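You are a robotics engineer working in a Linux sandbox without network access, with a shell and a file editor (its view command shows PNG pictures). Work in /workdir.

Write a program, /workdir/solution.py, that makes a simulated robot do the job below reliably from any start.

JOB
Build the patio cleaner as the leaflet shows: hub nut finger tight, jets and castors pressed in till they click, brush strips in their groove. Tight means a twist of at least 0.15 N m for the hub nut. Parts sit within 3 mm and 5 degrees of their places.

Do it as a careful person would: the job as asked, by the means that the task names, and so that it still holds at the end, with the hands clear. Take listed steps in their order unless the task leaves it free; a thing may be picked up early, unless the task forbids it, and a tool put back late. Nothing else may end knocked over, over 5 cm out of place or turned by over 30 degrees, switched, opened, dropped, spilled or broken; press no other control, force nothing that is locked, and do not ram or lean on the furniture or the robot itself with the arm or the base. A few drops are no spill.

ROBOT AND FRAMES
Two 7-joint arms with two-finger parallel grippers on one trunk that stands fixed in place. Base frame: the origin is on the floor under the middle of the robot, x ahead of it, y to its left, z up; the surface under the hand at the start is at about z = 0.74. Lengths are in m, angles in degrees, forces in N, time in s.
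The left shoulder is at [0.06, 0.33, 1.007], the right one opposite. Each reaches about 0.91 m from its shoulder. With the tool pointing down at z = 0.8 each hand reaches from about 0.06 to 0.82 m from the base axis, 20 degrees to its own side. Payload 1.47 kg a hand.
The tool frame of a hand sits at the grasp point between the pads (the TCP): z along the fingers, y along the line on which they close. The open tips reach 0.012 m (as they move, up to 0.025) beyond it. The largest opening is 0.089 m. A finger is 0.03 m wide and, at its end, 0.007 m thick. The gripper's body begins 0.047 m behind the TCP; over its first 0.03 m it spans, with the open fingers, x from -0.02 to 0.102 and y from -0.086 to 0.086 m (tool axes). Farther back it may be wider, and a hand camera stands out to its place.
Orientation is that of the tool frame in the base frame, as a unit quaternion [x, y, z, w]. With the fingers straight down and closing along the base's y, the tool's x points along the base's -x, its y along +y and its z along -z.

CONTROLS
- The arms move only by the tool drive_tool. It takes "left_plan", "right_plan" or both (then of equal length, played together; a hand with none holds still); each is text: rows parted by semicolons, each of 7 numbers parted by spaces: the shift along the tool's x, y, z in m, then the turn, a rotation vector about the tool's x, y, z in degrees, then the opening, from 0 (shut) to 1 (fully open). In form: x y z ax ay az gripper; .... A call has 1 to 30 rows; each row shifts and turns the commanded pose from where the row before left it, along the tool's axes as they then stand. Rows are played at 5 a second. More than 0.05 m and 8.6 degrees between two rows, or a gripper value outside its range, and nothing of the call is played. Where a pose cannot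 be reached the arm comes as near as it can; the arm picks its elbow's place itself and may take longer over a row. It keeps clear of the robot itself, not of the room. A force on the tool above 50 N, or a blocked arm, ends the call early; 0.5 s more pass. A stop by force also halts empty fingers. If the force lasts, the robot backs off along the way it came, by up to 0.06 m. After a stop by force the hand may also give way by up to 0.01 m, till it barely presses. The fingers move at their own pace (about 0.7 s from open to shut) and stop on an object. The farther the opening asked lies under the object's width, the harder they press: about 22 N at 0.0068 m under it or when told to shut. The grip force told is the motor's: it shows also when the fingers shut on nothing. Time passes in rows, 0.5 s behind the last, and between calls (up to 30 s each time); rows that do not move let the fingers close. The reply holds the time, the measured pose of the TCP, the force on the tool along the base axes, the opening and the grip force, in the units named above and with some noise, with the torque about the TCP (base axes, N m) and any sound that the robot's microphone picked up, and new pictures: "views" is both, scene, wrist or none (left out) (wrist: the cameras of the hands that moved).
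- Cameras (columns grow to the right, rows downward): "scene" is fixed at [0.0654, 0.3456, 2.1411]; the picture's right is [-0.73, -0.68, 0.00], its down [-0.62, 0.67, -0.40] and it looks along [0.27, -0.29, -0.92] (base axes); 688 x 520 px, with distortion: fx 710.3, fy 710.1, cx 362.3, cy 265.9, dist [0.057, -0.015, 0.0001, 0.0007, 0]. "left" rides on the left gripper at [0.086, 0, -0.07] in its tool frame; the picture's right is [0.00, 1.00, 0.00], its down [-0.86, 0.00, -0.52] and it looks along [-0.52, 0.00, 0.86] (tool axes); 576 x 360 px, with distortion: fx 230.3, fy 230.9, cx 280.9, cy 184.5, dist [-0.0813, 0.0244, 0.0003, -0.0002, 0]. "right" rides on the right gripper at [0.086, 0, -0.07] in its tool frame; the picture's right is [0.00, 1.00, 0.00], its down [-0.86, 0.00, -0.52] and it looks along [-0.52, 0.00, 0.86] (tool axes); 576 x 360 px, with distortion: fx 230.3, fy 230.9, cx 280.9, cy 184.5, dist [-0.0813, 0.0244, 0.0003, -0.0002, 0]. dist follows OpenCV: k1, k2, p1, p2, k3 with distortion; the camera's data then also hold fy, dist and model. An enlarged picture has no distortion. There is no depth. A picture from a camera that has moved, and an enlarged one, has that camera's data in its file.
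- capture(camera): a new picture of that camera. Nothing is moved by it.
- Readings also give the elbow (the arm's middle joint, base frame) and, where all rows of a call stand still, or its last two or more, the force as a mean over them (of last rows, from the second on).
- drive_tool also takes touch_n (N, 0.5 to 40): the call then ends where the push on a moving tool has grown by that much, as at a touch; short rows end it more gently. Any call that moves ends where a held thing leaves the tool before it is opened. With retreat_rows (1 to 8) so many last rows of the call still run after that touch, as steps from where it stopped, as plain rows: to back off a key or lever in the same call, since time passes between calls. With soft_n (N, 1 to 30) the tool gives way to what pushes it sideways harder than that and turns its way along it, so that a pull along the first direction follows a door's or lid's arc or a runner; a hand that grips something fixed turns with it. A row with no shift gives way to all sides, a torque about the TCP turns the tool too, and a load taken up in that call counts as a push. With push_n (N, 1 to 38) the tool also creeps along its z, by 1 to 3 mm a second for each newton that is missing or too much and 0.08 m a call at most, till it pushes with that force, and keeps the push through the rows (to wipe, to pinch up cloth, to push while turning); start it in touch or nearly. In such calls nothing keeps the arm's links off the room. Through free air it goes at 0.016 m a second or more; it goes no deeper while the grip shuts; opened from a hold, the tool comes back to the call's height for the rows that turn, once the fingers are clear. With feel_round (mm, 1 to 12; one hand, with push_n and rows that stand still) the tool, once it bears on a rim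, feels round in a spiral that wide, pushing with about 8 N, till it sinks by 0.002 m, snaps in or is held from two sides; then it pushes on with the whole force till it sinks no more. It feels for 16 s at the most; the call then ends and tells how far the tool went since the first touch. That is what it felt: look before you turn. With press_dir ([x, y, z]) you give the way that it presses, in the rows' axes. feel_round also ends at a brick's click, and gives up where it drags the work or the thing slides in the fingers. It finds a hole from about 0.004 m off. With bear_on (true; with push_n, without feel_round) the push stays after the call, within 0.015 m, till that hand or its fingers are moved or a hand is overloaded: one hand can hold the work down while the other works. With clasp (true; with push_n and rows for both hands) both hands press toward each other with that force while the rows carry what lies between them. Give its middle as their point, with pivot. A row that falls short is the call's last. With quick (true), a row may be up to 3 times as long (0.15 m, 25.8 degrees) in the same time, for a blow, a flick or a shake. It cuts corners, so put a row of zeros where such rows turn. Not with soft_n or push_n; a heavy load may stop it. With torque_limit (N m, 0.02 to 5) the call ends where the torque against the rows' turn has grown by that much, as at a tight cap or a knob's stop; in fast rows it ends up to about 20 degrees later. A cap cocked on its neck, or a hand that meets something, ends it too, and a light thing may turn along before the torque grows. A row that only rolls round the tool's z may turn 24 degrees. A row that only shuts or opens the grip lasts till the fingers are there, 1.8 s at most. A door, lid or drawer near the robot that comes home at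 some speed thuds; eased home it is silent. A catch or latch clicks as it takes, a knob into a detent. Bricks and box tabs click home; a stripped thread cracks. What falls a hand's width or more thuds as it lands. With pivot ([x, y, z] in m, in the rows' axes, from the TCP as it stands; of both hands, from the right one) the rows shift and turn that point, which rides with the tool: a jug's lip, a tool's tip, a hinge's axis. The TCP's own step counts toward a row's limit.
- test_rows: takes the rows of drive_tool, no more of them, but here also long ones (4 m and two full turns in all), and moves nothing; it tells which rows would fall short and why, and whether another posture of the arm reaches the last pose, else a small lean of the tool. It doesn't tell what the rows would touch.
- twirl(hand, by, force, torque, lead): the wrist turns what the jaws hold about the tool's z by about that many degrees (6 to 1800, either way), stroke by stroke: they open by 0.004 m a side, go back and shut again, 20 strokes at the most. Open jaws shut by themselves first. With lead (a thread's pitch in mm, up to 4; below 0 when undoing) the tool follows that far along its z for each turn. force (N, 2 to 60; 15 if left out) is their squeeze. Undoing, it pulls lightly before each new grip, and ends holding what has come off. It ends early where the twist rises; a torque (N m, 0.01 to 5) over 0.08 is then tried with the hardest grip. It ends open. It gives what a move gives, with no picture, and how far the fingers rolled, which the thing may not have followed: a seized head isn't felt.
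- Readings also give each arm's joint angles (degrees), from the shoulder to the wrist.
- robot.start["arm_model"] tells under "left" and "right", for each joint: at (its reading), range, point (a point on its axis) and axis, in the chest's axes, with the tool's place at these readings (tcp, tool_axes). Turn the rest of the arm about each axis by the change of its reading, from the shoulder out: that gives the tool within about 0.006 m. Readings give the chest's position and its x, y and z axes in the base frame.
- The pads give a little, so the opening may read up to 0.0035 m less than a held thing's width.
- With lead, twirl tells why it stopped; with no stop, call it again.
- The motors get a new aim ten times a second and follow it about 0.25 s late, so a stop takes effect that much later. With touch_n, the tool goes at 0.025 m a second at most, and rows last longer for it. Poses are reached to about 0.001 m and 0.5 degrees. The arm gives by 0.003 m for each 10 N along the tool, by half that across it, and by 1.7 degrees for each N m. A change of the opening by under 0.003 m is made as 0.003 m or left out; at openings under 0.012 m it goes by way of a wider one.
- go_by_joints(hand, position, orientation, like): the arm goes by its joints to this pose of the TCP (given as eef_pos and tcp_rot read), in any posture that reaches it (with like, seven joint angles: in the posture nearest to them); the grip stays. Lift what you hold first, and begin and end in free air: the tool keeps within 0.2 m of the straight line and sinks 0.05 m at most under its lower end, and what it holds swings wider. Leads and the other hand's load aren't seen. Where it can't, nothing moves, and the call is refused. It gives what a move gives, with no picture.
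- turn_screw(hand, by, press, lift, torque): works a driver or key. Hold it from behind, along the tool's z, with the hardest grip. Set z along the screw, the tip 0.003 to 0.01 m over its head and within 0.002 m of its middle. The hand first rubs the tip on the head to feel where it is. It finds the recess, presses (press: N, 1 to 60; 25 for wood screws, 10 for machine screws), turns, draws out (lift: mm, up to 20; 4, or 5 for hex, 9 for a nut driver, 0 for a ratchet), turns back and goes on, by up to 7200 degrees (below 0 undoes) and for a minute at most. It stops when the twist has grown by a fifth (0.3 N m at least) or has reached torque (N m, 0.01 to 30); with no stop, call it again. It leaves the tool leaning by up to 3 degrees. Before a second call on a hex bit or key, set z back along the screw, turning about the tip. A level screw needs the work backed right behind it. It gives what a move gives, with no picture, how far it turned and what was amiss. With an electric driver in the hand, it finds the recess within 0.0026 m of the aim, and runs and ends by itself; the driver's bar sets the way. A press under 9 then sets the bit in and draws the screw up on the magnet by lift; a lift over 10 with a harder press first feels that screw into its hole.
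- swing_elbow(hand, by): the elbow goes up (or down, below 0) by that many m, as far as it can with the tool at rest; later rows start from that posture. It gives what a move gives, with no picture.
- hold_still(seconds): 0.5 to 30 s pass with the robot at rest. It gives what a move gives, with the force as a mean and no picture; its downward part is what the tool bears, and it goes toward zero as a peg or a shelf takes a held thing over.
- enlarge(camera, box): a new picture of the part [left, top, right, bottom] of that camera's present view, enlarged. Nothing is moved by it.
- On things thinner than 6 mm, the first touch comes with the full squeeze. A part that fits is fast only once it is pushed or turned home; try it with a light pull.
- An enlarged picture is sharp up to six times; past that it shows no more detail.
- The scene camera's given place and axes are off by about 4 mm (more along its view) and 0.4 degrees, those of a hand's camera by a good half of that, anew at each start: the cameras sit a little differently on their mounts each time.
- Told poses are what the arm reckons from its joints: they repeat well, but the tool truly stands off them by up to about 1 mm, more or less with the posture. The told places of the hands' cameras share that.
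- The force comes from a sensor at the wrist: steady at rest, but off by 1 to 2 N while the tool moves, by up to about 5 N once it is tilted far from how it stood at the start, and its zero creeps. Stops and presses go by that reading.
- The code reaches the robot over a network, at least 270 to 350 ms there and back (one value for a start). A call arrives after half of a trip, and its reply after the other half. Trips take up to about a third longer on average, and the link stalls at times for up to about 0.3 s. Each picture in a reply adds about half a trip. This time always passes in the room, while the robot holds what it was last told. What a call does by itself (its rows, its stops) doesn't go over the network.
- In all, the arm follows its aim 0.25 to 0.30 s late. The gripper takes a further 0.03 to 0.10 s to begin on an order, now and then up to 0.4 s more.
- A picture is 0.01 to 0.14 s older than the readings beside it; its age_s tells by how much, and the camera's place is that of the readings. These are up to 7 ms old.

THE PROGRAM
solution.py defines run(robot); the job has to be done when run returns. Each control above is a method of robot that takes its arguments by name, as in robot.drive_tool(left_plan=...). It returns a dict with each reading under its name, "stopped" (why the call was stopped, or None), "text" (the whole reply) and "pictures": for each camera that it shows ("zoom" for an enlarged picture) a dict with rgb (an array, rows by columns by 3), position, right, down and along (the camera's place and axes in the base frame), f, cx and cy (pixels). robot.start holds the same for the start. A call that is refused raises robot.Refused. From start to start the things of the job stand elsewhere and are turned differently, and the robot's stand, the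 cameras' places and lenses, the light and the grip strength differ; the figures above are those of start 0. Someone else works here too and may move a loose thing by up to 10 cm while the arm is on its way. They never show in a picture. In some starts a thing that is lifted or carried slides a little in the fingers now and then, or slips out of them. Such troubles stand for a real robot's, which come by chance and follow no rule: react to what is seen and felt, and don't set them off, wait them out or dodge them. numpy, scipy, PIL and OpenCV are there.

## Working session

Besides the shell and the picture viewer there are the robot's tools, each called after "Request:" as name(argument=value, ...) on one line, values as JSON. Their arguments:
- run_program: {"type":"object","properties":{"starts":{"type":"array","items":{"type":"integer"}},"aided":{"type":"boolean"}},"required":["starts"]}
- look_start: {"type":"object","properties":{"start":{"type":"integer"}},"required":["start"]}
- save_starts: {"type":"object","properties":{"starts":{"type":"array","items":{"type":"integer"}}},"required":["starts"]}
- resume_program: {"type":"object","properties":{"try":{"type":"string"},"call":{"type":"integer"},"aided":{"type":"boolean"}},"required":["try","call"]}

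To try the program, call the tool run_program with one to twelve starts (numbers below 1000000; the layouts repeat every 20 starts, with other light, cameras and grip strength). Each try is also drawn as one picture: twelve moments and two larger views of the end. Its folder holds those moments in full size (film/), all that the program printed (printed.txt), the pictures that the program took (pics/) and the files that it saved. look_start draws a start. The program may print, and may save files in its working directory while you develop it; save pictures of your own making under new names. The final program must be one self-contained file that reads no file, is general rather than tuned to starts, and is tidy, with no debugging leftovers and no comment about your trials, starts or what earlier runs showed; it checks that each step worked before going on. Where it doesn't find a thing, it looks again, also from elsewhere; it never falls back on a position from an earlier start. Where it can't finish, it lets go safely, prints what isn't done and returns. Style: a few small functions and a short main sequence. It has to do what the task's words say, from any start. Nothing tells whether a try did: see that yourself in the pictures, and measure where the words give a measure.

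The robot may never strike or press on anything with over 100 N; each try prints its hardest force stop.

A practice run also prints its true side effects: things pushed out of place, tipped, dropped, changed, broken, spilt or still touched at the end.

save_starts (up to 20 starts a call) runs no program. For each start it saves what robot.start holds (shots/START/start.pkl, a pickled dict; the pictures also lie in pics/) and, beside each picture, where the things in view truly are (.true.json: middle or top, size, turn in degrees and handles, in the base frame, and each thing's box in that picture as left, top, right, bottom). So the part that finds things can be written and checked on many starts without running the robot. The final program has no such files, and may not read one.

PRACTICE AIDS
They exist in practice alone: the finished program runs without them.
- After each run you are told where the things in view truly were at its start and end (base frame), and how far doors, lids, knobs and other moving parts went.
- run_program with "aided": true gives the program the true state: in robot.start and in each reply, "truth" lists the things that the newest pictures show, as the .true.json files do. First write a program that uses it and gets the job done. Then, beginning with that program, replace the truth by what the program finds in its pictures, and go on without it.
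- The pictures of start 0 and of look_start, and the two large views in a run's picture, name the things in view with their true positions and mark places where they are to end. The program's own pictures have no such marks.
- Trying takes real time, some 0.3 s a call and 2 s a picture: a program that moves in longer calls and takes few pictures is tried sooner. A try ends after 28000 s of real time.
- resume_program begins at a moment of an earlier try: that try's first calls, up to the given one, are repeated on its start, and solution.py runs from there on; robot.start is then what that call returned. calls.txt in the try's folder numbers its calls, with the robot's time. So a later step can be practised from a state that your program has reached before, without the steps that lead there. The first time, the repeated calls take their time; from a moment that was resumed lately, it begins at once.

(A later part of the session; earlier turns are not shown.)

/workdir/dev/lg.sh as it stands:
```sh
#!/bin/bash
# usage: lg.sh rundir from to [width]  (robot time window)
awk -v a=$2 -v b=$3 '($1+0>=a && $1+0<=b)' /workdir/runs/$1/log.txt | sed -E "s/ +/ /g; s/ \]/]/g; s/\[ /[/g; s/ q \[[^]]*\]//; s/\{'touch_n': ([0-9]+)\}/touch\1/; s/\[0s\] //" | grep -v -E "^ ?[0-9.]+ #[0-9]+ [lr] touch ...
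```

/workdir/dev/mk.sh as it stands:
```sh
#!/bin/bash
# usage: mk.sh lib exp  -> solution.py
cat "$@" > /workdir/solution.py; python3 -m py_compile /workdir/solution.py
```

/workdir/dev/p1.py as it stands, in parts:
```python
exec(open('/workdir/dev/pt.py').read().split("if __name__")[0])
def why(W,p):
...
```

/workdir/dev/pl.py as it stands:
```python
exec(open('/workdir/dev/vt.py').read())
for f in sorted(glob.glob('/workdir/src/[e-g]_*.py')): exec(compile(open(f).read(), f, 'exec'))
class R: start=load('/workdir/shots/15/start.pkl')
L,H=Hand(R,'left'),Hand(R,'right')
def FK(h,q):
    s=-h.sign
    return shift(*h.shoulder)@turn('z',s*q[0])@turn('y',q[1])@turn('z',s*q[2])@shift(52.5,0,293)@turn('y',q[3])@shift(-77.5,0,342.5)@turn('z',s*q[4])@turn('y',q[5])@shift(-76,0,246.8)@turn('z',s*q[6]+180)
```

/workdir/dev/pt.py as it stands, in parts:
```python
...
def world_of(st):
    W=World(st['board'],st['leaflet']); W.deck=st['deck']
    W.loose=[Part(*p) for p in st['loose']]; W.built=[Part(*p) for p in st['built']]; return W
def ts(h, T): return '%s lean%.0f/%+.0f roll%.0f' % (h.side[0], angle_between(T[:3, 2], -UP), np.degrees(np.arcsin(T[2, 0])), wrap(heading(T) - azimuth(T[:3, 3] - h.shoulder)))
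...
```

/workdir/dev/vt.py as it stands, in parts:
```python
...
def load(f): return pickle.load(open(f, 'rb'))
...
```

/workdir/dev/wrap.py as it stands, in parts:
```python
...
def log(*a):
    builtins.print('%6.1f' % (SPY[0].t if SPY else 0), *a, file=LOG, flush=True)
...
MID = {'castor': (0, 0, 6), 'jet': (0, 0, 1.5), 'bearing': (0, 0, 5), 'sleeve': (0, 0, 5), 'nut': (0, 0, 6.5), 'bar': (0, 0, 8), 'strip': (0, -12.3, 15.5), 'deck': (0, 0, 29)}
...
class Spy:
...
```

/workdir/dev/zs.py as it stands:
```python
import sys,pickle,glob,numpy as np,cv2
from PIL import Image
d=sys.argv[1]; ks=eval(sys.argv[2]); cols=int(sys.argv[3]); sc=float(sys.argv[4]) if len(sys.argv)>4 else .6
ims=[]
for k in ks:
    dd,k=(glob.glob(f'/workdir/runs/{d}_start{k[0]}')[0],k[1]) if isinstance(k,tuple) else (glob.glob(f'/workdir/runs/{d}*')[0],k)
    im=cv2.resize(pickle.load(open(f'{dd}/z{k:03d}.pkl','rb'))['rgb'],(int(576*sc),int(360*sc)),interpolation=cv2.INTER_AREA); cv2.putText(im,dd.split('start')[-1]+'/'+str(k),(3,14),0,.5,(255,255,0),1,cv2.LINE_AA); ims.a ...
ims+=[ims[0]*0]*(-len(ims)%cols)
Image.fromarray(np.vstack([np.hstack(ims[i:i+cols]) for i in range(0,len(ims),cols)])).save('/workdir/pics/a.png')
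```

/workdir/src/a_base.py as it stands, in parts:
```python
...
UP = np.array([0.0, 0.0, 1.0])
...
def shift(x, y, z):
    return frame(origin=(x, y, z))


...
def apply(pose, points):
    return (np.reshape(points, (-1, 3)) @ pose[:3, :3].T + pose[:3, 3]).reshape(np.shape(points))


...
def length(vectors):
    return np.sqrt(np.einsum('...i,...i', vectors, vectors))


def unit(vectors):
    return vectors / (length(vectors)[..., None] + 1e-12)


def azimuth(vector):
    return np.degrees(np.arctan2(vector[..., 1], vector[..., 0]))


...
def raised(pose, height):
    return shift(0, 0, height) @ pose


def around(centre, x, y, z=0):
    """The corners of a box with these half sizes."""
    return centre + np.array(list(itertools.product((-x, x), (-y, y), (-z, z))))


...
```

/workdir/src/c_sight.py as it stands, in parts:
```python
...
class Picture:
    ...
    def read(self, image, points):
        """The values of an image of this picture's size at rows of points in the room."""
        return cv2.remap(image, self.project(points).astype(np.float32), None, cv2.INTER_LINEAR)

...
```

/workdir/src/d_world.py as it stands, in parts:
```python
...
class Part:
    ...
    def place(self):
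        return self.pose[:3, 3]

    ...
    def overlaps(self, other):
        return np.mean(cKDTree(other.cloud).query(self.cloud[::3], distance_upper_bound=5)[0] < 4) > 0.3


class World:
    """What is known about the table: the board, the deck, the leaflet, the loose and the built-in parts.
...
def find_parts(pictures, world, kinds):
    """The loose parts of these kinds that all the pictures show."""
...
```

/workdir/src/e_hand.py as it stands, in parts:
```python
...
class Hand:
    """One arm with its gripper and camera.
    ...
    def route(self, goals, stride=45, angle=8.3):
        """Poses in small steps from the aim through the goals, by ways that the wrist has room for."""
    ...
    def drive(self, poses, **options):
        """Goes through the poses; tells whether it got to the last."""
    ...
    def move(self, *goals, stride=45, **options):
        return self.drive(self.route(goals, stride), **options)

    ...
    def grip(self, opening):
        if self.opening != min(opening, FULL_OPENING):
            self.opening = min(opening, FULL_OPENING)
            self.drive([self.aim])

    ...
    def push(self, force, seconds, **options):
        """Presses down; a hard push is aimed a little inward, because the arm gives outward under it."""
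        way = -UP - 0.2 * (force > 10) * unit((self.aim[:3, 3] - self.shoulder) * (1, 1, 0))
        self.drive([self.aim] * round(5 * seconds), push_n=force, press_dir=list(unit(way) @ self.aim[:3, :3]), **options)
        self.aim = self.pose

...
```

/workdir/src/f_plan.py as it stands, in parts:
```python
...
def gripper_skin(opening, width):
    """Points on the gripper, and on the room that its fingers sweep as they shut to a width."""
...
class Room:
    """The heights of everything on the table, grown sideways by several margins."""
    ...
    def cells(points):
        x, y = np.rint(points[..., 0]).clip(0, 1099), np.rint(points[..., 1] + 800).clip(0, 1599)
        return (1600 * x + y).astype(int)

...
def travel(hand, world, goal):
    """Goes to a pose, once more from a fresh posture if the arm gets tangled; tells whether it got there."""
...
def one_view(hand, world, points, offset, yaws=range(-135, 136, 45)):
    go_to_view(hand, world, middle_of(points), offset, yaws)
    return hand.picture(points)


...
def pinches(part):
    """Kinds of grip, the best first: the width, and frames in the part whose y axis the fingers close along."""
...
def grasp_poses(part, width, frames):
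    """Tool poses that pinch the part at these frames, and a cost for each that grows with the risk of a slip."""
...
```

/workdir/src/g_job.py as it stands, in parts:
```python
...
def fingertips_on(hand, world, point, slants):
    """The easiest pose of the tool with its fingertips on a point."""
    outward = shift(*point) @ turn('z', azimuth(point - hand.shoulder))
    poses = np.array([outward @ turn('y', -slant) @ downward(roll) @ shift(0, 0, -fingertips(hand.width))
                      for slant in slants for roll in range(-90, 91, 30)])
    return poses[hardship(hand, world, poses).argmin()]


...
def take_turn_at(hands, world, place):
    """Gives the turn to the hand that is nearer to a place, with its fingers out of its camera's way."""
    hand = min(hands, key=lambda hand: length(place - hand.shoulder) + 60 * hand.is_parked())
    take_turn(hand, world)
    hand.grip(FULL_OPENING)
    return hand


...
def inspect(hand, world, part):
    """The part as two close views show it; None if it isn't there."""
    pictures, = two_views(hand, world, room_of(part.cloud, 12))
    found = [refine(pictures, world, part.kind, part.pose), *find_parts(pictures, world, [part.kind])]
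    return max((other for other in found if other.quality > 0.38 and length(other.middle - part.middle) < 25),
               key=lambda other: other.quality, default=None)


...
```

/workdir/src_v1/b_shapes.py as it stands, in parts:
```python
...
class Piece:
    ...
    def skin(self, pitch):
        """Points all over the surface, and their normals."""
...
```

```bash
cd /workdir; python3 dev/sum.py 014 | cut -c1-900; grep -h -A1 TIGHTCHECK runs/014*/log.txt | grep twirl | sed -E 's/.*q \[[^]]*\]//' | cut -c1-300
```

```text
0: bea | sle | bar | nut | jet relay. | jet | cas NOPLAN@778 SHOVE@799 NOPLAN@813 SHOVE@834 NOPLAN@848 SHOVE@864 NOPLAN@880 SHOVE@884. | cas | cas!FAIL NOPLAN@1072 SHOVE@1077 NOPLAN@1105 SHOVE@1109 NOPLAN@1138 SHOVE@1143 NOPLAN@1180 SHOVE@1185 NOPLAN@1212 SHOVE@1216 NOPLAN@1244 SHOVE@1249 NOPLAN@1278 SHOVE@1282 NOPLAN@1310 SHOVE@1314 NOPLAN@1341 SHOVE@1345 NOPLAN@1373 SHOVE@1377 NOPLAN@1403 SHOVE@1408 NOPLAN@1436 SHOVE@1440 NOPLAN@1469 SHOVE@1474 NOPLAN@1502 SHOVE@1507 ['END 1533s']
1: bea | sle f. | bar | nut | jet!FAIL NOPLAN@590 SHOVE@608 NOPLAN@621 SHOVE@642 NOPLAN@654 SHOVE@673 NOPLAN@685 SHOVE@703 NOPLAN@720 SHOVE@732 NOPLAN@744 SHOVE@757 NOPLAN@769 SHOVE@787 NOPLAN@798 SHOVE@812 NOPLAN@824 SHOVE@844 NOPLAN@856 SHOVE@872 NOPLAN@883 SHOVE@896 NOPLAN@909 SHOVE@927 NOPLAN@938 SHOVE@951 NOPLAN@963 SHOVE@980 ['END 987s']
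3: bea | sle f. | bar NOPLAN@287 SHOVE@302. | nut | jet | jet relay. | cas relay. | cas | cas relay. | cas NOPLAN@1198 SHOVE@1215 relay. | str | str | str | str ['END 1614s']
5: bea NOPLAN@151 SHOVE@166 NOPLAN@176 SHOVE@193 NOPLAN@204 SHOVE@220 LOST@252. | sle | bar | nut | jet relay. | jet relay. | cas relay. | cas | cas | cas relay pickfail@1303 relay pickfail@1337 relay pickfail@1371 relay. | str lower_inF@1563 f. | str | str | str pickfail@1767 lower_inF@1819 f. ['END 1904s']
8: bea relay. | sle | bar | nut short@420 LOST@420. | jet relay relay. | jet NOPLAN@833 SHOVE@837 NOPLAN@859 SHOVE@873 relay. | cas NOPLAN@1004 SHOVE@1008 relay. | cas NOPLAN@1177 SHOVE@1181 relay. | cas!FAIL NOPLAN@1370 SHOVE@1374 NOPLAN@1399 SHOVE@1403 NOPLAN@1428 SHOVE@1432 NOPLAN@1457 SHOVE@1461 short@1506 LOST@1506 NOPLAN@1527 SHOVE@1531 NOPLAN@1556 SHOVE@1560 NOPLAN@1586 SHOVE@1591 NOPLAN@1617 SHOVE@1621 NOPLAN@1648 SHOVE@1652 NOPLAN@1679 SHOVE@1684 NOPLAN@1709 SHOVE@1714 NOPLAN@1739 SHOVE@1743 NOPLAN@1769 SHOVE@1773 ['END 1798s']
10: bea | sle pickfail@219. | bar | nut | jet relay. | jet relay. | cas relay. | cas relay pickfail@1047. | cas relay. | cas f. | str | str | str | str ['END 1665s']
12: bea | sle | bar | nut | jet relay relay. | jet pickfail@766 relay. | cas | cas relay. | cas relay pickfail@1182 relay pickfail@1223 relay. | cas | str | str | str | str ['END 1775s']
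14: bea | sle f. | bar | nut | jet NOPLAN@562 SHOVE@567 relay. | jet!FAIL NOPLAN@723 SHOVE@727 NOPLAN@750 SHOVE@754 NOPLAN@777 SHOVE@781 NOPLAN@804 SHOVE@808 NOPLAN@831 SHOVE@835 NOPLAN@858 SHOVE@862 NOPLAN@884 SHOVE@888 NOPLAN@911 SHOVE@915 NOPLAN@937 SHOVE@940 NOPLAN@963 SHOVE@967 NOPLAN@989 SHOVE@993 NOPLAN@1017 SHOVE@1021 NOPLAN@1042 SHOVE@1046 NOPLAN@1069 SHOVE@1073 ['END 1094s']
15: bea | sle | bar | nut | jet | jet relay f. | cas relay. | cas | cas relay. | cas relay. | str relay. | str | str | str ['END 1752s']
16: bea | sle | bar | nut | jet relay. | jet | cas relay. | cas | cas NOPLAN@1046 SHOVE@1060 relay pickfail@1086 relay pickfail@1130 relay pickfail@1185 relay pickfail@1234 relay pickfail@1285 relay pickfail@1334 relay pickfail@1370 relay pickfail@1417 relay. | cas relay. | str relay relay relay relay relay none@2001. | str relay none@2157. | str none@2240. | str!FAIL relay relay relay relay none@2586 relay relay relay relay relay relay relay relay ['END 2990s']
17: bea | sle f. | bar | nut | jet relay. | jet relay short@794 LOST@794 LOST@842. | cas | cas | cas | cas relay. | str | str | str | str ['END 1556s']
19: bea | sle f. | bar | nut | jet relay. | jet LOST@814. | cas | cas | cas | cas relay. | str | str | str | str ['END 1638s']
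 ['fingers rolled: 17.0', 'strokes: 2', 'stopped: the twist at the wrist rose to the torque asked for']
 ['fingers rolled: 1.0', 'strokes: 2', 'stopped: the twist at the wrist rose to the torque asked for']
 ['fingers rolled: 15.0', 'strokes: 2', 'stopped: the twist at the wrist rose to the torque asked for']
 ['fingers rolled: 1.0', 'strokes: 2', 'stopped: the twist at the wrist rose to the torque asked for']
 ['fingers rolled: 0.0', 'strokes: 2', 'stopped: the twist at the wrist rose to the torque asked for']
 ['fingers rolled: 2.0', 'strokes: 2', 'stopped: the twist at the wrist rose to the torque asked for']
 ['fingers rolled: 1.0', 'strokes: 2', 'stopped: the twist at the wrist rose to the torque asked for']
```

```bash
cd /workdir; dev/lg.sh 014_start1 570 680 260; echo; dev/lg.sh 014_start14 540 580 260;  dev/lg.sh 014_start14 700 760 260; echo; dev/lg.sh 014_start0 1040 1110 260
```

```text
 590.0 inspect z55 #179 [1s] jet [598 75 749] err [1.2 -0.4 0.2] tilt 93/93 yaw 160.3/71.0 q0.65
 590.0 choose_way z55 #179 [1s] NONE
 607.0 #184 l touch6 [595.1 80.3 782.] w0.0 F [-0.2 -0.5 -0.1] ['touched']
 608.2 shove z55 #185 jet from [597.7 73.2 749.3] by [-13.6 21. 0.] q1.0
 621.5 inspect z57 #191 [1s] jet [591 86 749] err [1.5 -0.3 0.3] tilt 93/93 yaw 151.4/147.0 q0.65
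 621.5 choose_way z57 #191 [1s] NONE
 640.9 #196 l touch6 [594.8 86.6 783.2] w0.0 F [0. -0.4 -0.4] ['touched']
 642.2 shove z57 #197 jet from [589.8 84.3 749.4] by [-6.6 15.8 0.] q1.0
 654.1 inspect z59 #202 [1s] jet [590 90 750] err [0.6 -0.2 0.7] tilt 93/93 yaw 154.6/152.0 q0.63
 654.1 choose_way z59 #202 [1s] NONE
 671.9 #207 l touch6 [593.5 88.6 779.4] w0.0 F [0. -0.3 -0.4] ['touched']
 673.0 shove z59 #208 jet from [589. 88.4 749.7] by [-7.1 14.2 0.] q1.0

 550.7 follow_deck z53 #172 [3s] True deck [497 51 778] err [-0.3 0. -0.8] tilt 0/0 yaw -3.0/-93.0
 550.7 look_at_seat z53 #172 [4s] nut [496 51 804] err [-0.7 -0.1 -0.1] tilt 2/0 yaw -3.0/-177.0 q0.61 off [-0.2 -0.2 1.] []
 550.7 install z53 #172 [6s] ======== nut True
 562.8 inspect z55 #176 [1s] jet [605 -117 759] err [-0.9 -0.2 0.2] tilt 93/93 yaw 37.3/23.0 q0.62
 562.8 choose_way z55 #176 [1s] NONE
 567.0 shove z55 #177 jet from [604.2 -116. 759.3] by [0. 0. 0.] q0.1
 577.3 scan z57 #182 [6s] str(459,289)0.60 str(640,299)0.59 str(563,371)0.55 str(395,290)0.53 jet(466,-256)0.49 cas(537,-294)0.47 cas(538,-117)0.44 jet(604,-115)0.44 cas(644,-299)0.44 cas(481,-95)0.40
 703.1 follow_deck z68 #242 [2s] True deck [497 51 779] err [0. -0.1 -0.1] tilt 0/0 yaw -3.2/-93.0
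 703.1 look_at_seat z68 #242 [3s] jet [502 133 799] err [-0.8 0.3 0.7] tilt 0/0 yaw 177.3/-93.0 q0.73 off [-0.6 -0.3 0.5] ['bar 89.3']
 703.1 install z68 #242 [17s] ======== jet True
 723.5 inspect z70 #248 [1s] jet [605 -117 759] err [-0.8 -0.1 0.3] tilt 93/93 yaw 37.3/23.0 q0.58
 723.5 choose_way z70 #248 [1s] NONE
 727.8 shove z70 #249 jet from [604.3 -115.9 759.4] by [0. 0. 0.] q0.1
 738.5 scan z72 #254 [6s] str(459,289)0.60 str(640,299)0.59 str(563,371)0.55 str(395,290)0.53 cas(537,-294)0.47 jet(604,-115)0.45 cas(644,-299)0.44 cas(538,-117)0.41 cas(482,-95)0.39
 750.6 inspect z74 #258 [1s] jet [605 -117 759] err [-0.6 -0.1 0.1] tilt 93/93 yaw 38.1/23.0 q0.54
 750.6 choose_way z74 #258 [1s] NONE
 754.9 shove z74 #259 jet from [604.5 -116. 759.2] by [0. 0. 0.] q0.1

1041.2 #394 r {'push_n': 14} [623. -147.5 844.5] w0.0 F [-1.9 0.4 14.1] ['heard: snap']
1042.3 press_home z96 #395 True
1057.9 follow_deck z100 #406 [3s] True deck [538 -40 780] err [-0.8 0.5 0.9] tilt 0/0 yaw -7.1/-97.0
1057.9 look_at_seat z100 #406 [3s] castor [622 -148 798] err [-0.6 1.2 -0.5] tilt 0/0 yaw -52.1/-98.0 q0.62 off [0.6 -0.1 -0.4] []
1057.9 install z100 #406 [7s] ======== castor True
1072.9 inspect z102 #410 [2s] castor [753 -425 752] err [0.2 0.5 -0.8] tilt 90/90 yaw 149.7/-31.0 q0.63
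1072.9 choose_way z102 #410 [1s] NONE
1077.2 shove z102 #411 castor from [750.2 -430.6 752.2] by [0. 0. 0.] q0.1
1090.8 scan z104 #416 [8s] str(457,269)0.60 str(375,200)0.60 str(569,190)0.56 str(645,249)0.55 cas(749,-431)0.54 cas(551,-196)0.39
1105.2 inspect z106 #420 [2s] castor [753 -426 752] err [-0.1 0.3 -1.] tilt 90/90 yaw 149.7/-31.0 q0.61
1105.2 choose_way z106 #420 [1s] NONE
1109.7 shove z106 #421 castor from [749.9 -430.8 752.] by [0. 0. 0.] q0.1
```

```bash
cd /workdir; OMP_NUM_THREADS=1 python3 dev/p1.py 014_start1/insp054.pkl 014_start14/insp054.pkl 014_start14/insp069.pkl  014_start0/insp101.pkl 2>&1 | sed 's/np.int64//g; s/array//g' | cut -c1-330; grep -n "NONE" -B1 runs/014_start0/log.txt | head -4 | cut -c1-200;  grep -n "NONE" -B1 runs/014_start8/log.txt | grep inspect | head -6 | cut -c1-200; grep -n "NONE" -B1 runs/014_start[35]/log.txt | grep inspect | cut -c1-200
```

```text
jet at [152.  73.  -1.] abs [598.  73. 749.] tilt 93 az 70 lowest 740.3 q1.00 []
   w 18 1350 free 0 [('left', (1292), (0)), ('right', (489), (0))]
   w 24 450 free 0 [('left', (60), (0)), ('right', (258), (0))]
   w 10 1350 free 0 [('left', (1282), (0)), ('right', (519), (0))]
targets 480 [19.74 19.75 19.77 19.78 19.97]
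left []
right []
jet at [ 109. -166.    9.] abs [ 604. -116.  759.] tilt 93 az -53 lowest 750.3 q1.00 []
   w 18 1350 free 0 [('left', (246), (0)), ('right', (1167), (0))]
   w 24 450 free 0 [('left', (180), (0)), ('right', (105), (0))]
   w 10 1350 free 0 [('left', (246), (0)), ('right', (1183), (0))]
targets 480 [18.85 18.87 19.29 19.31 19.48]
left []
right []
jet at [ 109. -166.    9.] abs [ 604. -116.  759.] tilt 93 az -53 lowest 750.4 q1.00 []
   w 18 1350 free 0 [('left', (246), (0)), ('right', (1167), (0))]
   w 24 450 free 0 [('left', (180), (0)), ('right', (105), (0))]
   w 10 1350 free 0 [('left', (246), (0)), ('right', (1183), (0))]
targets 480 [18.44 18.46 18.88 18.9  18.96]
left []
right []
castor at [ 206. -381.    2.] abs [ 750. -431.  752.] tilt 90 az 60 lowest 739.7 q1.00 []
   w 26 1350 free 0 [('left', (0), (0)), ('right', (670), (0))]
   w 42 450 free 0 [('left', (0), (0)), ('right', (165), (0))]
   w 10 1350 free 0 [('left', (0), (0)), ('right', (712), (0))]
targets 480 [16.58 16.58 16.61 16.61 16.8 ]
left []
right []
95- 778.2 inspect z75 #286 [3s] castor [ 692 -419  752] err [ 0.3  0.7 -0.9] tilt 90/90 yaw 148.2/-32.0 q0.61
96: 778.2 choose_way z75 #286 [1s] NONE
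--
100- 813.5 inspect z77 #298 [2s] castor [ 686 -425  752] err [-0.2  1.2 -0.7] tilt 90/90 yaw 149.4/-30.0 q0.57
102- 833.5 inspect z80 #302 [1s] jet [ 468 -367  758] err [-0.2 -0.7 -0.7] tilt 93/93 yaw -19.6/-33.0 q0.62
106- 859.2 inspect z84 #312 [1s] jet [ 468 -367  759] err [-0.1 -0.8 -0.1] tilt 93/93 yaw -20.0/-33.0 q0.61
131-1004.4 inspect z97 #381 [2s] castor [ 564 -500  753] err [ 0.5  0.3 -0.5] tilt 90/90 yaw -85.1/-84.0 q0.57
155-1177.0 inspect z112 #455 [2s] castor [ 563 -500  752] err [ 0.2  0.3 -0.5] tilt 90/90 yaw -85.8/-84.0 q0.50
180-1370.0 inspect z127 #539 [2s] castor [ 563 -500  752] err [ 0.3  0.4 -0.8] tilt 90/90 yaw -85.1/-84.0 q0.58
184-1399.2 inspect z131 #549 [2s] castor [ 563 -500  752] err [ 0.5  0.2 -0.5] tilt 90/90 yaw -84.8/-84.0 q0.53
runs/014_start3/log.txt-31- 287.8 inspect z37 #110 [3s] bar [ 527 -250  758] err [-0.2  0.1  0.1] tilt 0/0 yaw -89.9/-90.0 q0.65
runs/014_start3/log.txt-160-1198.5 inspect z109 #484 [2s] castor [ 631 -138  762] err [-0.8  6.9 -1.6] tilt 90/90 yaw 1.6/1.0 q0.39
runs/014_start5/log.txt-5- 151.1 inspect z19 #48 [1s] bearing [ 421 -236  754] err [-1.9  0.9 -0.8] tilt 0/0 yaw 6.0/-62.0 q0.74
runs/014_start5/log.txt-10- 176.4 inspect z21 #58 [1s] bearing [ 430 -270  754] err [-1.6  0.5 -0.7] tilt 0/0 yaw 89.2/-60.0 q0.72
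runs/014_start5/log.txt-15- 204.6 inspect z23 #68 [1s] bearing [ 421 -237  754] err [-1.8  0.3 -0.7] tilt 0/0 yaw 132.4/-60.0 q0.71
```

```bash
cd /workdir; cat > dev/p2.py <<'E'
exec(open('/workdir/dev/p1.py').read().split("if __name__")[0].replace("exec(open('/workdir/dev/pt.py').read().split(\"","#"))
E
cat > dev/p2.py <<'E'
exec(open('/workdir/dev/pt.py').read().split("if __name__")[0])
def from_insp(f):
    st=load(f); W=world_of(st); p=Part(st['kind'],st['found'])
    W.loose=[o for o in W.loose if not (o.kind==p.kind and o.overlaps(p))]
    return W,p
ims=[]
for f in sys.argv[1:]:
    W,p=from_insp('/workdir/runs/'+f); room=Room(W)
    print(f,p.kind,p.place.round(),'leaflet',W.leaflet[:3,3].round(),round(azimuth(W.leaflet[:3,0])),'board',W.board[:3,3].round(1),round(azimuth(W.board[:3,0]),1),'deck',W.deck[:3,3].round(1))
    width,frames=pinches(p)[0]; st,r=grasp_poses(p,width,frames); skin=gripper_skin(width+3.5,width)
    pts=np.einsum('nij,mj->nmi',st[:,:3,:3],skin)+st[:,None,:3,3]; pen=room.heights[0][room.cells(pts)]-(pts[...,2]-1.3)
    i=pen.max(1).argmin(); j=pen[i].argmax(); print('   least',pen[i,j].round(1),'skin',skin[j],'at',pts[i,j].round(1),ts(L,st[i]))
    h=room.heights[0].reshape(1100,1600); x,y=p.place[:2].astype(int); c=h[x-100:x+100,y+700:y+900]
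    im=cv2.applyColorMap(np.clip((c-735)*4,0,255).astype(np.uint8),cv2.COLORMAP_TURBO)
    for q in p.cloud: im[int(q[0]-x+100),int(q[1]-y+100)]=255
    ims.append(cv2.resize(im[::-1,::-1],None,fx=1.5,fy=1.5))
cv2.imwrite('/workdir/pics/a.png',np.hstack(ims))
E
OMP_NUM_THREADS=1 python3 dev/p2.py 014_start1/insp054.pkl 014_start14/insp054.pkl 014_start0/insp074.pkl 014_start5/insp018.pkl 014_start3/insp036.pkl
```

```text
014_start1/insp054.pkl jet [598.  73. 749.] leaflet [639. -93. 740.] 2 board [446.2  -0.5 750.1] 0.1 deck [448.7  -2.4 750. ]
   least 5.4 skin [-15.   -11.82  25.  ] at [580.5  60.2 745.9] l lean0/+0 roll96
014_start14/insp054.pkl jet [ 604. -116.  759.] leaflet [697.  89. 740.] -8 board [495.3  50.5 750. ] -0.0 deck [496.7  51.  749.2]
   least 6.2 skin [-15.    17.65  25.  ] at [ 630.9 -126.6  745.1] l lean25/+19 roll165
014_start0/insp074.pkl castor [ 689. -424.  752.] leaflet [718. -66. 740.] 2 board [544.4 -49.4 750. ] 0.0 deck [539.2 -40.3 750.7]
   least 4.2 skin [ 3.75 21.55 24.87] at [ 679.1 -399.6  747.1] l lean20/+20 roll-73
014_start5/insp018.pkl bearing [ 421. -236.  749.] leaflet [831. -69. 740.] 2 board [595.7 -49.6 750. ] -0.0 deck [593.  -48.8 750. ]
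   least 0.1 skin [  3.75 -16.    24.55] at [ 421.9 -218.9  751.2] l lean0/-0 roll34
014_start3/insp036.pkl bar [ 527. -250.  750.] leaflet [772. -24. 740.] 2 board [593.4   0.4 750. ] -0.3 deck [594.8   0.1 749.8]
   least 8.8 skin [-7.5  23.35 24.71] at [ 550.2 -250.5  753.3] l lean30/+30 roll142
```

View /workdir/pics/a.png

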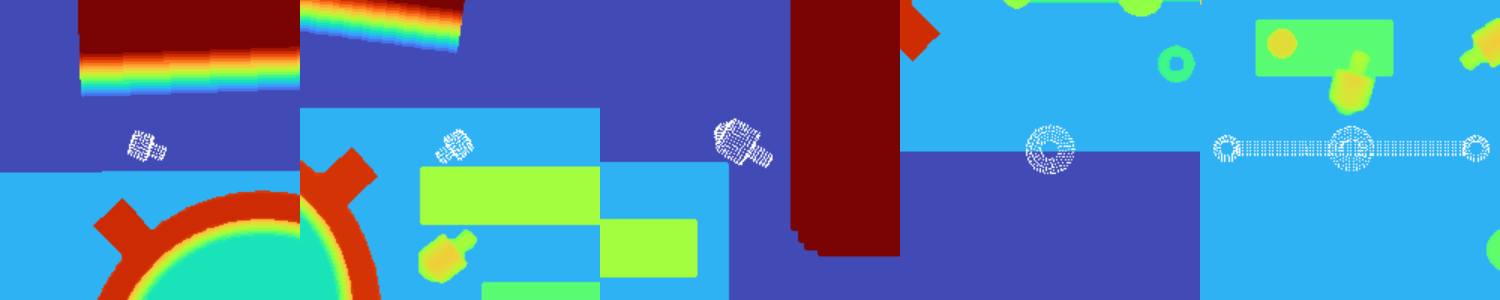

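```bash
cd /workdir; python3 dev/zs.py 014 "[(0,74),(0,75),(8,96),(8,97),(1,54),(14,54),(8,79),(8,98),(8,99)]" 3 0.8; grep -h -i -o '"name": "[^"]*"' shots/8/pics/*scene*.true.json | sort | uniq -c; ls shots/8/pics
```

```text
      1 "name": "ball bearing"
      4 "name": "ball castor"
      4 "name": "brush strip"
      1 "name": "cleaner deck"
      1 "name": "cleaner job board"
      1 "name": "hub nut"
      1 "name": "nylon sleeve"
      1 "name": "spray bar"
      2 "name": "water jet"
000_left.json
000_left.png
000_left.true.json
000_right.json
000_right.png
000_right.true.json
000_scene.json
000_scene.png
000_scene.true.json
```

View /workdir/pics/a.png

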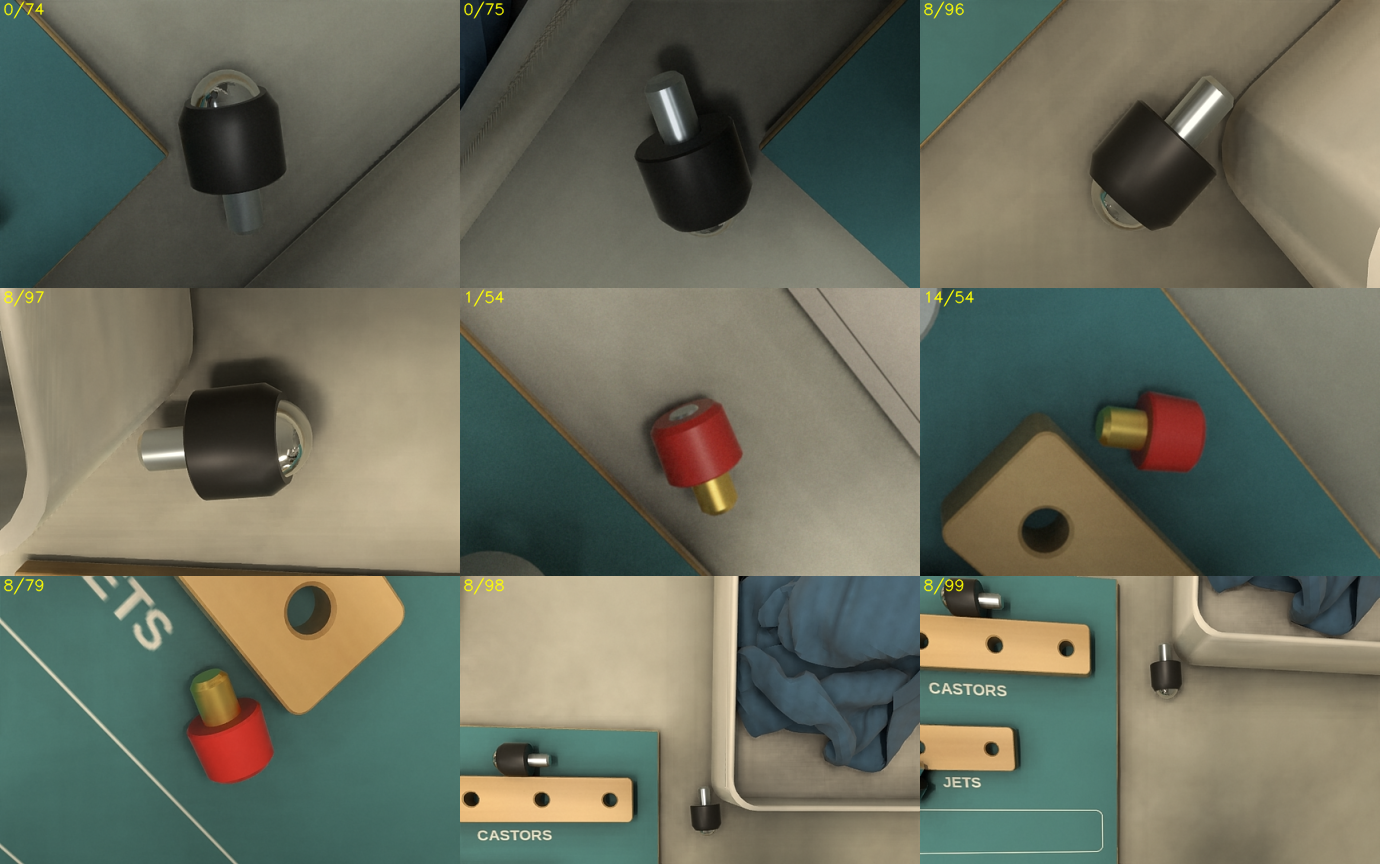

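```bash
cd /workdir; OMP_NUM_THREADS=1 python3 dev/p1.py 014_start8/insp096.pkl 014_start8/insp079.pkl 2>&1 | sed 's/np.int64//g; s/array//g' | cut -c1-330; OMP_NUM_THREADS=1 python3 dev/p2.py 014_start8/insp096.pkl 014_start8/insp079.pkl; dev/lg.sh 014_start8 395 440 330;  dev/lg.sh 014_start8 1470 1510 330; dev/lg.sh 014_start17 760 850 330
```

```text
castor at [  74. -399.    3.] abs [ 569. -499.  753.] tilt 90 az -175 lowest 740.0 q1.00 []
   w 26 1350 free 0 [('left', (0), (0)), ('right', (477), (0))]
   w 42 450 free 0 [('left', (0), (0)), ('right', (450), (0))]
   w 10 1350 free 0 [('left', (0), (0)), ('right', (460), (0))]
targets 480 [16.28 16.3  16.96 16.98 17.87]
left []
right []
jet at [ -27. -265.    8.] abs [ 468. -365.  758.] tilt 93 az -110 lowest 749.4 q1.00 []
   w 18 1350 free 0 [('left', (256), (0)), ('right', (1065), (0))]
   w 24 450 free 0 [('left', (0), (0)), ('right', (143), (0))]
   w 10 1350 free 0 [('left', (280), (0)), ('right', (1066), (0))]
targets 480 [19.03 19.04 19.82 19.82 19.93]
left []
right []
014_start8/insp096.pkl castor [ 569. -499.  753.] leaflet [687. -98. 740.] -2 board [ 495.2 -100.2  750. ] 0.1 deck [493.7 -98.1 750.1]
   least 0.2 skin [15.   12.8  24.87] at [ 535.  -489.3  741.1] l lean20/-20 roll-115
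014_start8/insp079.pkl jet [ 468. -365.  758.] leaflet [687. -98. 740.] -2 board [ 495.2 -100.2  750. ] 0.1 deck [494.5 -98.4 749.9]
   least 4.3 skin [  0.   -11.82  25.  ] at [ 479.1 -370.9  759. ] l lean18/-10 roll-49
 403.4 inspect z52 #166 [1s] nut [363 -416 757] err [0.4 -0.4 -0.5] tilt 0/0 yaw 134.7/113.0 q0.70
 403.4 choose_way z52 #167 c1.3 r [363 -416 778] lean 0 cam+0 roll -3 w28+10 in hand [-0. -0. 21.8]
 418.5 pick z53 #175 ok w28.1 fit q0.79 d [-0.1 0.4 0.1 0. 0.1 -0.]
 420.2 #176 r {} [398.2 -333.7 860.2] w0.0 F [-0.5 0.3 0.] ['stopped in row 5 (right hand): the held thing left the tool; the commanded pose is now the measured one']
 420.2 travel z53 #176 SHORT r [495 -99 851] lean 0 cam-0 roll -2 miss [-97.1 -234.3 9. -0.5 -0. -33.5]
 420.2 line_up z53 #176 LOST
 430.9 scan z55 #181 [6s] str(459,142)0.60 jet(652,-190)0.59 nut(364,-426)0.56 str(519,139)0.56 str(619,192)0.55 str(398,173)0.54 cas(473,-298)0.53 cas(568,-499)0.52 jet(467,-364)0.48 cas(530,-264)0.46 cas(603,-360)0.40
1473.3 scan z141 #575 [5s] str(459,142)0.60 str(519,139)0.56 str(619,192)0.55 str(398,173)0.54 cas(473,-297)0.41 cas(557,-498)0.40
1485.6 inspect z143 #579 [2s] castor [468 -295 764] err [0.5 -0.1 -0.6] tilt 99/100 yaw -126.5/-167.0 q0.65
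1485.6 choose_way z143 #580 [1s] c29.0 r [456 -286 783] lean 30 cam-30 roll 137 w26+6 in hand [-0. 0. 21.9]
1503.5 pick z144 #588 ok w25.5 fit q0.64 d [-0.6 1.4 -0. -0.5 -0.7 0.1]
1506.1 #589 r {} [494.4 -266.3 860.8] w0.0 F [-1. 1.3 -0.7] ['stopped in row 9 (right hand): the held thing left the tool; the commanded pose is now the measured one']
1506.1 travel z144 #589 SHORT r [585 -226 841] lean 69 cam+69 roll 100 miss [-90.4 -40. 20.2 -68.1 -45.6 17.7]
1506.1 line_up z144 #589 LOST
 762.4 choose_way z69 #274 [1s] c16.5 l [475 -253 779] lean 60 cam+60 roll -66 w18+10 in hand [-10. 0. 22.]
 788.5 pick z70 #288 ok w17.3 fit q0.62 d [-0.7 -0.4 -0.1 0. -0. -0.2]
 794.2 #289 l {} [519.7 -82.4 859.1] w0.0 F [-1. -0.7 0.6] ['stopped in row 24 (left hand): the held thing left the tool; the commanded pose is now the measured one']
 794.2 travel z70 #289 SHORT l [537 -15 842] lean 33 cam-33 roll 118 miss [-17. -67.1 17.4 -12. -26.2 -46.2]
 794.2 line_up z70 #289 LOST
 809.7 scan z72 #295 [3s] str(508,288)0.54 str(651,329)0.51 cas(581,-94)0.51 str(402,281)0.48 str(569,288)0.44 cas(715,-316)0.43 jet(416,-143)0.42 cas(715,-247)0.40 cas(703,-136)0.32
 819.4 inspect z74 #299 [1s] jet [417 -146 758] err [-0.5 -1. -0.6] tilt 93/93 yaw 8.8/12.0 q0.64
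 819.4 choose_way z74 #300 [1s] c26.0 r [419 -162 780] lean 50 cam+50 roll 74 w18+10 in hand [-10. 0. 22.]
 837.6 pick z75 #308 ok w17.3 fit q0.68 d [0.9 1.2 -0. 0. 0. 0.4]
 842.1 measure_held z76 #310 jet [534 -35 824] err [0. 0.4 -0.5] tilt 1/0 yaw 7.0/-29.0 q0.70 slide [0.9 0.4 -0.3 -0.2 -1.1 0.3]
 842.1 line_up z76 #310 LOST
```

```bash
cd /workdir; dev/lg.sh 014_start16 1040 1190 200; echo; dev/lg.sh 014_start12 1140 1230 200; echo;  dev/lg.sh 014_start12 725 770 200; echo; dev/lg.sh 014_start5 1270 1340 200
```

```text
1046.0 inspect z93 #397 [2s] castor [581 -142 763] err [-0.7 -1.7 -1.4] tilt 90/90 yaw 144.2/145.0 q0.64
1046.0 choose_way z93 #397 [1s] NONE
1060.9 shove z93 #402 castor from [577.8 -146.6 762.6] by [0. 36. 0.] q1.0
1071.5 inspect z95 #407 [2s] castor [585 -111 763] err [-0.2 -1.7 -0.5] tilt 90/90 yaw 131.9/132.0 q0.63
1071.5 choose_way z95 #408 [1s] c27.9 r [576 -119 779] lean 0 cam+0 roll 20 w10+10 in hand [17.1 -0. 16.8] RELAY r [423 -278 780] lean 0 cam-0 roll 52
1083.9 #414 r touch4 [575.5 -117.8 794.9] w19.5 F [-0.2 -0.8 -0.6] ['touched']
1086.0 pick z96 #415 FAILED w19.2 fit q0.58 d [-0. 0.3 0.1 -0.1 0.1 0.2]
1096.2 scan z98 #420 [4s] str(701,364)0.66 str(508,290)0.62 str(581,333)0.54 str(445,290)0.50 cas(580,-115)0.44 cas(665,-316)0.35
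1106.6 inspect z100 #424 [2s] castor [585 -111 763] err [0.2 -1.7 -0.4] tilt 90/90 yaw 131.6/132.0 q0.64
1114.9 choose_way z100 #427 [1s] c32.4 l [576 -119 779] lean 0 cam+0 roll 83 w10+10 in hand [17.1 -0. 16.8] RELAY l [418 -182 780] lean 0 cam-0 roll 85
1128.9 #434 l touch4 [576.9 -116.8 794.6] w19.8 F [0.5 -0.6 0.1] ['touched']
1130.9 pick z101 #435 FAILED w19.5 fit q0.58 d [-0. 1.9 -0. 0.1 -0.1 0.4]
1150.7 scan z103 #442 [2s] str(701,364)0.66 str(508,290)0.62 str(581,333)0.54 cas(579,-114)0.52 str(445,290)0.50 cas(665,-316)0.35
1160.5 inspect z105 #446 [2s] castor [585 -110 762] err [0. -1.5 -0.6] tilt 90/90 yaw 131.4/132.0 q0.64
1168.8 choose_way z105 #449 [1s] c34.6 l [576 -118 779] lean 0 cam-0 roll -98 w10+10 in hand [-17.1 0. 16.8] RELAY l [447 -129 780] lean 0 cam+0 roll 50
1183.6 #456 l touch4 [577.7 -116.4 795.4] w19.5 F [0.1 -0.6 0.4] ['touched']
1185.6 pick z106 #457 FAILED w19.5 fit q0.72 d [0.7 2.6 0.3 0.2 -0.3 0.]

1153.9 follow_deck z104 #455 [2s] True deck [446 -50 779] err [0.3 0.5 -0.1] tilt 0/0 yaw -2.2/-92.0
1153.9 look_at_seat z104 #455 [3s] castor [346 -142 799] err [0.4 0.9 -0.4] tilt 0/0 yaw -122.2/-57.0 q0.63 off [-0.1 -0.1 0.7] []
1153.9 install z104 #455 [9s] ======== castor True
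1167.7 inspect z106 #459 [2s] castor [632 -175 753] err [0.7 0.3 -0.2] tilt 90/90 yaw 20.5/-159.0 q0.62
1167.7 choose_way z106 #460 [1s] c29.5 r [626 -177 774] lean 15 cam+0 roll -85 w26+10 in hand [5. 0. 21.9] RELAY r [336 -371 784] lean 15 cam-0 roll 68
1180.5 #466 r touch4 [627.3 -177.1 782.4] w35.1 F [0.1 -0.9 -0.2] ['touched']
1182.6 pick z107 #467 FAILED w35.1 fit q0.63 d [-0.1 0. 0.1 0.1 0. 0.2]
1193.1 scan z109 #472 [5s] str(409,189)0.64 str(469,190)0.61 str(598,267)0.55 str(308,197)0.53 cas(629,-169)0.53 cas(364,-280)0.38
1205.1 inspect z111 #476 [2s] castor [632 -175 753] err [0.8 0.4 -0.1] tilt 90/90 yaw 20.4/-159.0 q0.63
1205.1 choose_way z111 #477 [1s] c31.8 r [628 -182 775] lean 18 cam-10 roll 95 w26+10 in hand [5. -0. 21.9] RELAY r [339 -366 785] lean 18 cam-10 roll -114
1221.7 #483 r touch4 [628.7 -182.9 779.9] w35.1 F [0. -0.8 -0.3] ['touched']
1223.8 pick z112 #484 FAILED w35.1 fit q0.71 d [-0.2 -0.4 -0.3 0. 0. 0.1]

 735.1 follow_deck z68 #257 [2s] True deck [446 -49 779] err [0.4 0.6 -0.] tilt 0/0 yaw -2.2/-92.0
 735.1 look_at_seat z68 #257 [3s] jet [444 -133 798] err [0.2 0.5 0.1] tilt 0/0 yaw 178.2/-78.0 q0.76 off [0.3 0.2 0.6] ['bar 90.6']
 735.1 install z68 #257 [11s] ======== jet True
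 746.3 inspect z70 #261 [1s] jet [480 -286 760] err [0.1 0.4 0.6] tilt 93/93 yaw 116.4/-49.0 q0.64
 746.3 choose_way z70 #262 [1s] c29.0 r [489 -281 781] lean 40 cam-40 roll 20 w18+4 in hand [10. 0. 19.5]
 766.3 pick z71 #271 FAILED w20.9 fit q0.64 d [0.2 -0.5 -0.2 -0. 0. 0.3]

1275.0 follow_deck z123 #534 [3s] True deck [593 -52 778] err [-1. 0.1 -1.5] tilt 0/0 yaw -2.0/-92.0
1275.0 look_at_seat z123 #534 [3s] castor [500 47 797] err [-0.8 -0.6 -2.4] tilt 1/0 yaw 133.0/-66.0 q0.61 off [-0.2 -0.3 0.1] []
1275.0 install z123 #534 [6s] ======== castor True
1287.3 inspect z125 #538 [2s] castor [636 -211 762] err [-1.4 -0.2 -0.9] tilt 90/90 yaw 119.9/-60.0 q0.56
1287.3 choose_way z125 #539 [1s] c28.5 r [625 -217 779] lean 0 cam+0 roll 19 w10+10 in hand [17.1 0. 16.9] RELAY r [483 -380 780] lean 0 cam+0 roll 97
1300.9 #545 r touch4 [625.8 -217.2 794.3] w19.9 F [-0.4 -0.5 1.2] ['touched']
1303.0 pick z126 #546 FAILED w19.6 fit q0.56 d [0.1 -0.3 0.1 -0.1 0.2 0.3]
1311.7 scan z128 #551 [2s] str(568,191)0.54 cas(628,-213)0.53 str(511,241)0.50 str(407,236)0.49 str(717,231)0.41
1321.7 inspect z130 #555 [2s] castor [635 -211 762] err [-0.8 -0.3 -1.1] tilt 90/90 yaw 119.9/-60.0 q0.60
1321.7 choose_way z130 #556 [1s] c35.9 r [629 -221 782] lean 18 cam+10 roll 18 w10+10 in hand [11.8 0. 23.2] RELAY r [488 -379 783] lean 18 cam+10 roll 95
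1335.7 #562 r touch4 [629.7 -221.9 793.1] w19.6 F [0. -0.4 1.5] ['touched']
1337.8 pick z131 #563 FAILED w19.2 fit q0.58 d [0.5 -0.6 0.1 -0. 0.1 0.6]
```

```bash
cd /workdir; sed -n '170,178p' runs/014_start14/calls.txt | cut -c1-120; cat > dev/x_drag.py <<'E'

def run(robot):
    robot = Spy(robot)
    left, right = hands = Hand(robot, 'left'), Hand(robot, 'right')
    left.other, right.other = right, left
    st = pickle.load(open('/workdir/runs/014_start14/state0172.pkl', 'rb')) if False else STATE
    world = World(st['board'], st['leaflet']); world.deck = st['deck']
    world.loose = [Part(*p) for p in st['loose']]; world.built = [Part(*p) for p in st['built']]
    for h, (m, g) in zip(hands, st['cal']): h.mount, h.grey = m, g
    def near(kind, x, y): return min((p for p in world.loose if p.kind == kind), key=lambda p: length(p.place[:2] - (x, y)))
    def drag(part, d, force, slants=(0,), dist=35):
        hand = take_turn_at(hands, world, part.place)
        world.loose.remove(part); part = inspect(hand, world, part)
        if d == 'along': d = unit(part.pose[:3, 2] * (1, 1, 0))
        elif d == 'back': d = -unit(part.pose[:3, 2] * (1, 1, 0))
        else: d = unit(np.array([*d, 0.]))
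        hand.grip(0)
        c = part.cloud; top = c[c[:, 2] > c[:, 2].max() - 0.7].mean(0)
        pose = fingertips_on(hand, world, top, slants)
        travel(hand, world, raised(pose, 20)); hand.move(raised(pose, -3), stride=3, touch_n=2)
        hand.push(force, 0.8); p0 = hand.aim
        hand.drive(hand.route([shift(*dist * d) @ hand.aim], 3), push_n=force, press_dir=list(-UP @ hand.aim[:3, :3])); hand.aim = hand.pose
        p1 = hand.aim; hand.move(raised(hand.aim, 40)); hand.grip(89)
        guess = Part(part.kind, shift(*0.8 * (p1 - p0)[:3, 3] * (1, 1, 0)) @ part.pose)
        pic = one_view(hand, world, around(guess.place, 60, 60), np.array([0, 0, 250]))
        T = min((t for t in pic.truth if part.kind in t['name']), key=lambda t: length(np.array(t['centre']) * 1000 - guess.place))
        log('DRAG', part.kind, 'axis az %.0f' % azimuth(part.pose[:3, 2]), 'd az %.0f' % azimuth(d), 'F', force, 'finger', (p1 - p0)[:3, 3], 'part', np.array(T['centre']) * 1000 - apply(part.pose, MID[part.kind]), 'tilt', T['tilt'])
        new = find_parts([pic], world, [part.kind]); new = min(new, key=lambda p: length(p.place - guess.place)); world.loose.append(new); return new
    j = drag(near('jet', 604, -116), (0.3, 1), 3, dist=30)
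    j = drag(near('jet', 467, -257), 'along', 3)
    j = drag(j, 'back', 5, dist=20)
    c = drag(near('castor', 480, -102), (-1, 0), 3)
    c = drag(c, 'along', 3, (25,))
    s = drag(near('strip', 383, 290), (0, 1), 3)
    s = drag(near('strip', 551, 370), (0, 1), 3)
E
python3 - <<'E'
import pickle
st=pickle.load(open('/workdir/runs/014_start14/state0172.pkl','rb'))
open('/workdir/dev/x_state.py','w').write('\nSTATE = pickle.loads(%r)\n'%pickle.dumps(st))
E
dev/mk.sh src/[a-g]_*.py dev/wrap.py dev/x_state.py dev/x_drag.py
```

```text
170 550.7 s drive_tool
171 551.0 s enlarge
172 551.5 s enlarge
173 557.5 s drive_tool
174 557.9 s enlarge
175 562.8 s drive_tool
176 563.1 s enlarge
177 567.0 s drive_tool
178 568.9 s drive_tool
```

Request:
resume_program(try="014_start14", call=172, aided=true)

```text
start 14: the program crashed; ended at 552 s after 0 calls; force stops 0; side effects: none; picture: runs/015_start14/film.png
truly, at the start (base frame, m): ball bearing middle [0.313, -0.129, 0.752], turned 51.0 degrees; nylon sleeve middle [0.525, -0.254, 0.755], turned 107.0 degrees; spray bar middle [0.427, -0.2, 0.758], turned -90.0 degrees; brush strip middle [0.383, 0.29, 0.766], turned -90.0 degrees; brush strip middle [0.445, 0.29, 0.766], turned -90.0 degrees; brush strip middle [0.551, 0.37, 0.766], turned -85.0 degrees; brush strip middle [0.624, 0.299, 0.766], turned -99.0 degrees; hub nut middle [0.371, -0.307, 0.757], turned 131.0 degrees; water jet middle [0.605, -0.117, 0.759], turned 23.0 degrees; water jet middle [0.467, -0.257, 0.759], turned -65.0 degrees; ball castor middle [0.48, -0.102, 0.764], turned 157.0 degrees; ball castor middle [0.534, -0.113, 0.764], turned -134.0 degrees; ball castor middle [0.645, -0.295, 0.754], turned -41.0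 degrees; ball castor middle [0.534, -0.298, 0.764], turned 151.0 degrees; cleaner deck middle [0.495, 0.05, 0.779], turned -90.0 degrees; cleaner job board middle [0.475, 0.05, 0.754], turned -90.0 degrees
truly, at the end (base frame, m): ball bearing middle [0.497, 0.051, 0.765], turned -93.0 degrees; nylon sleeve middle [0.497, 0.051, 0.775], turned 117.0 degrees; spray bar middle [0.497, 0.051, 0.788], turned -93.0 degrees; brush strip middle [0.383, 0.29, 0.766], turned -90.0 degrees; brush strip middle [0.445, 0.29, 0.766], turned -90.0 degrees; brush strip middle [0.551, 0.37, 0.766], turned -85.0 degrees; brush strip middle [0.625, 0.3, 0.766], turned -99.0 degrees; hub nut middle [0.497, 0.051, 0.804], turned -177.0 degrees; water jet middle [0.606, -0.117, 0.759], turned 23.0 degrees; water jet middle [0.467, -0.257, 0.759], turned -65.0 degrees; ball castor middle [0.48, -0.102, 0.764], turned 157.0 degrees; ball castor middle [0.534, -0.113, 0.764], turned -134.0 degrees; ball castor middle [0.645, -0.294, 0.754], turned -40.0 degrees; ball castor middle [0.533, -0.298, 0.763], turned 137.0 degrees; cleaner deck middle [0.497, 0.051, 0.779], turned -93.0 degrees; cleaner job board middle [0.475, 0.05, 0.754], turned -90.0 degrees
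Traceback (most recent call last):
  File "solution.py", line 1510, in run
    left, right = hands = Hand(robot, 'left'), Hand(robot, 'right')
                          ~~~~^^^^^^^^^^^^^^^
  File "solution.py", line 660, in __init__
    self.lens, self.mount, self.grey = robot.start['pictures'][side], MOUNT, None
                                       ~~~~~~~~~~~~~~~~~~~~~~~^^^^^^
KeyError: 'left'
```

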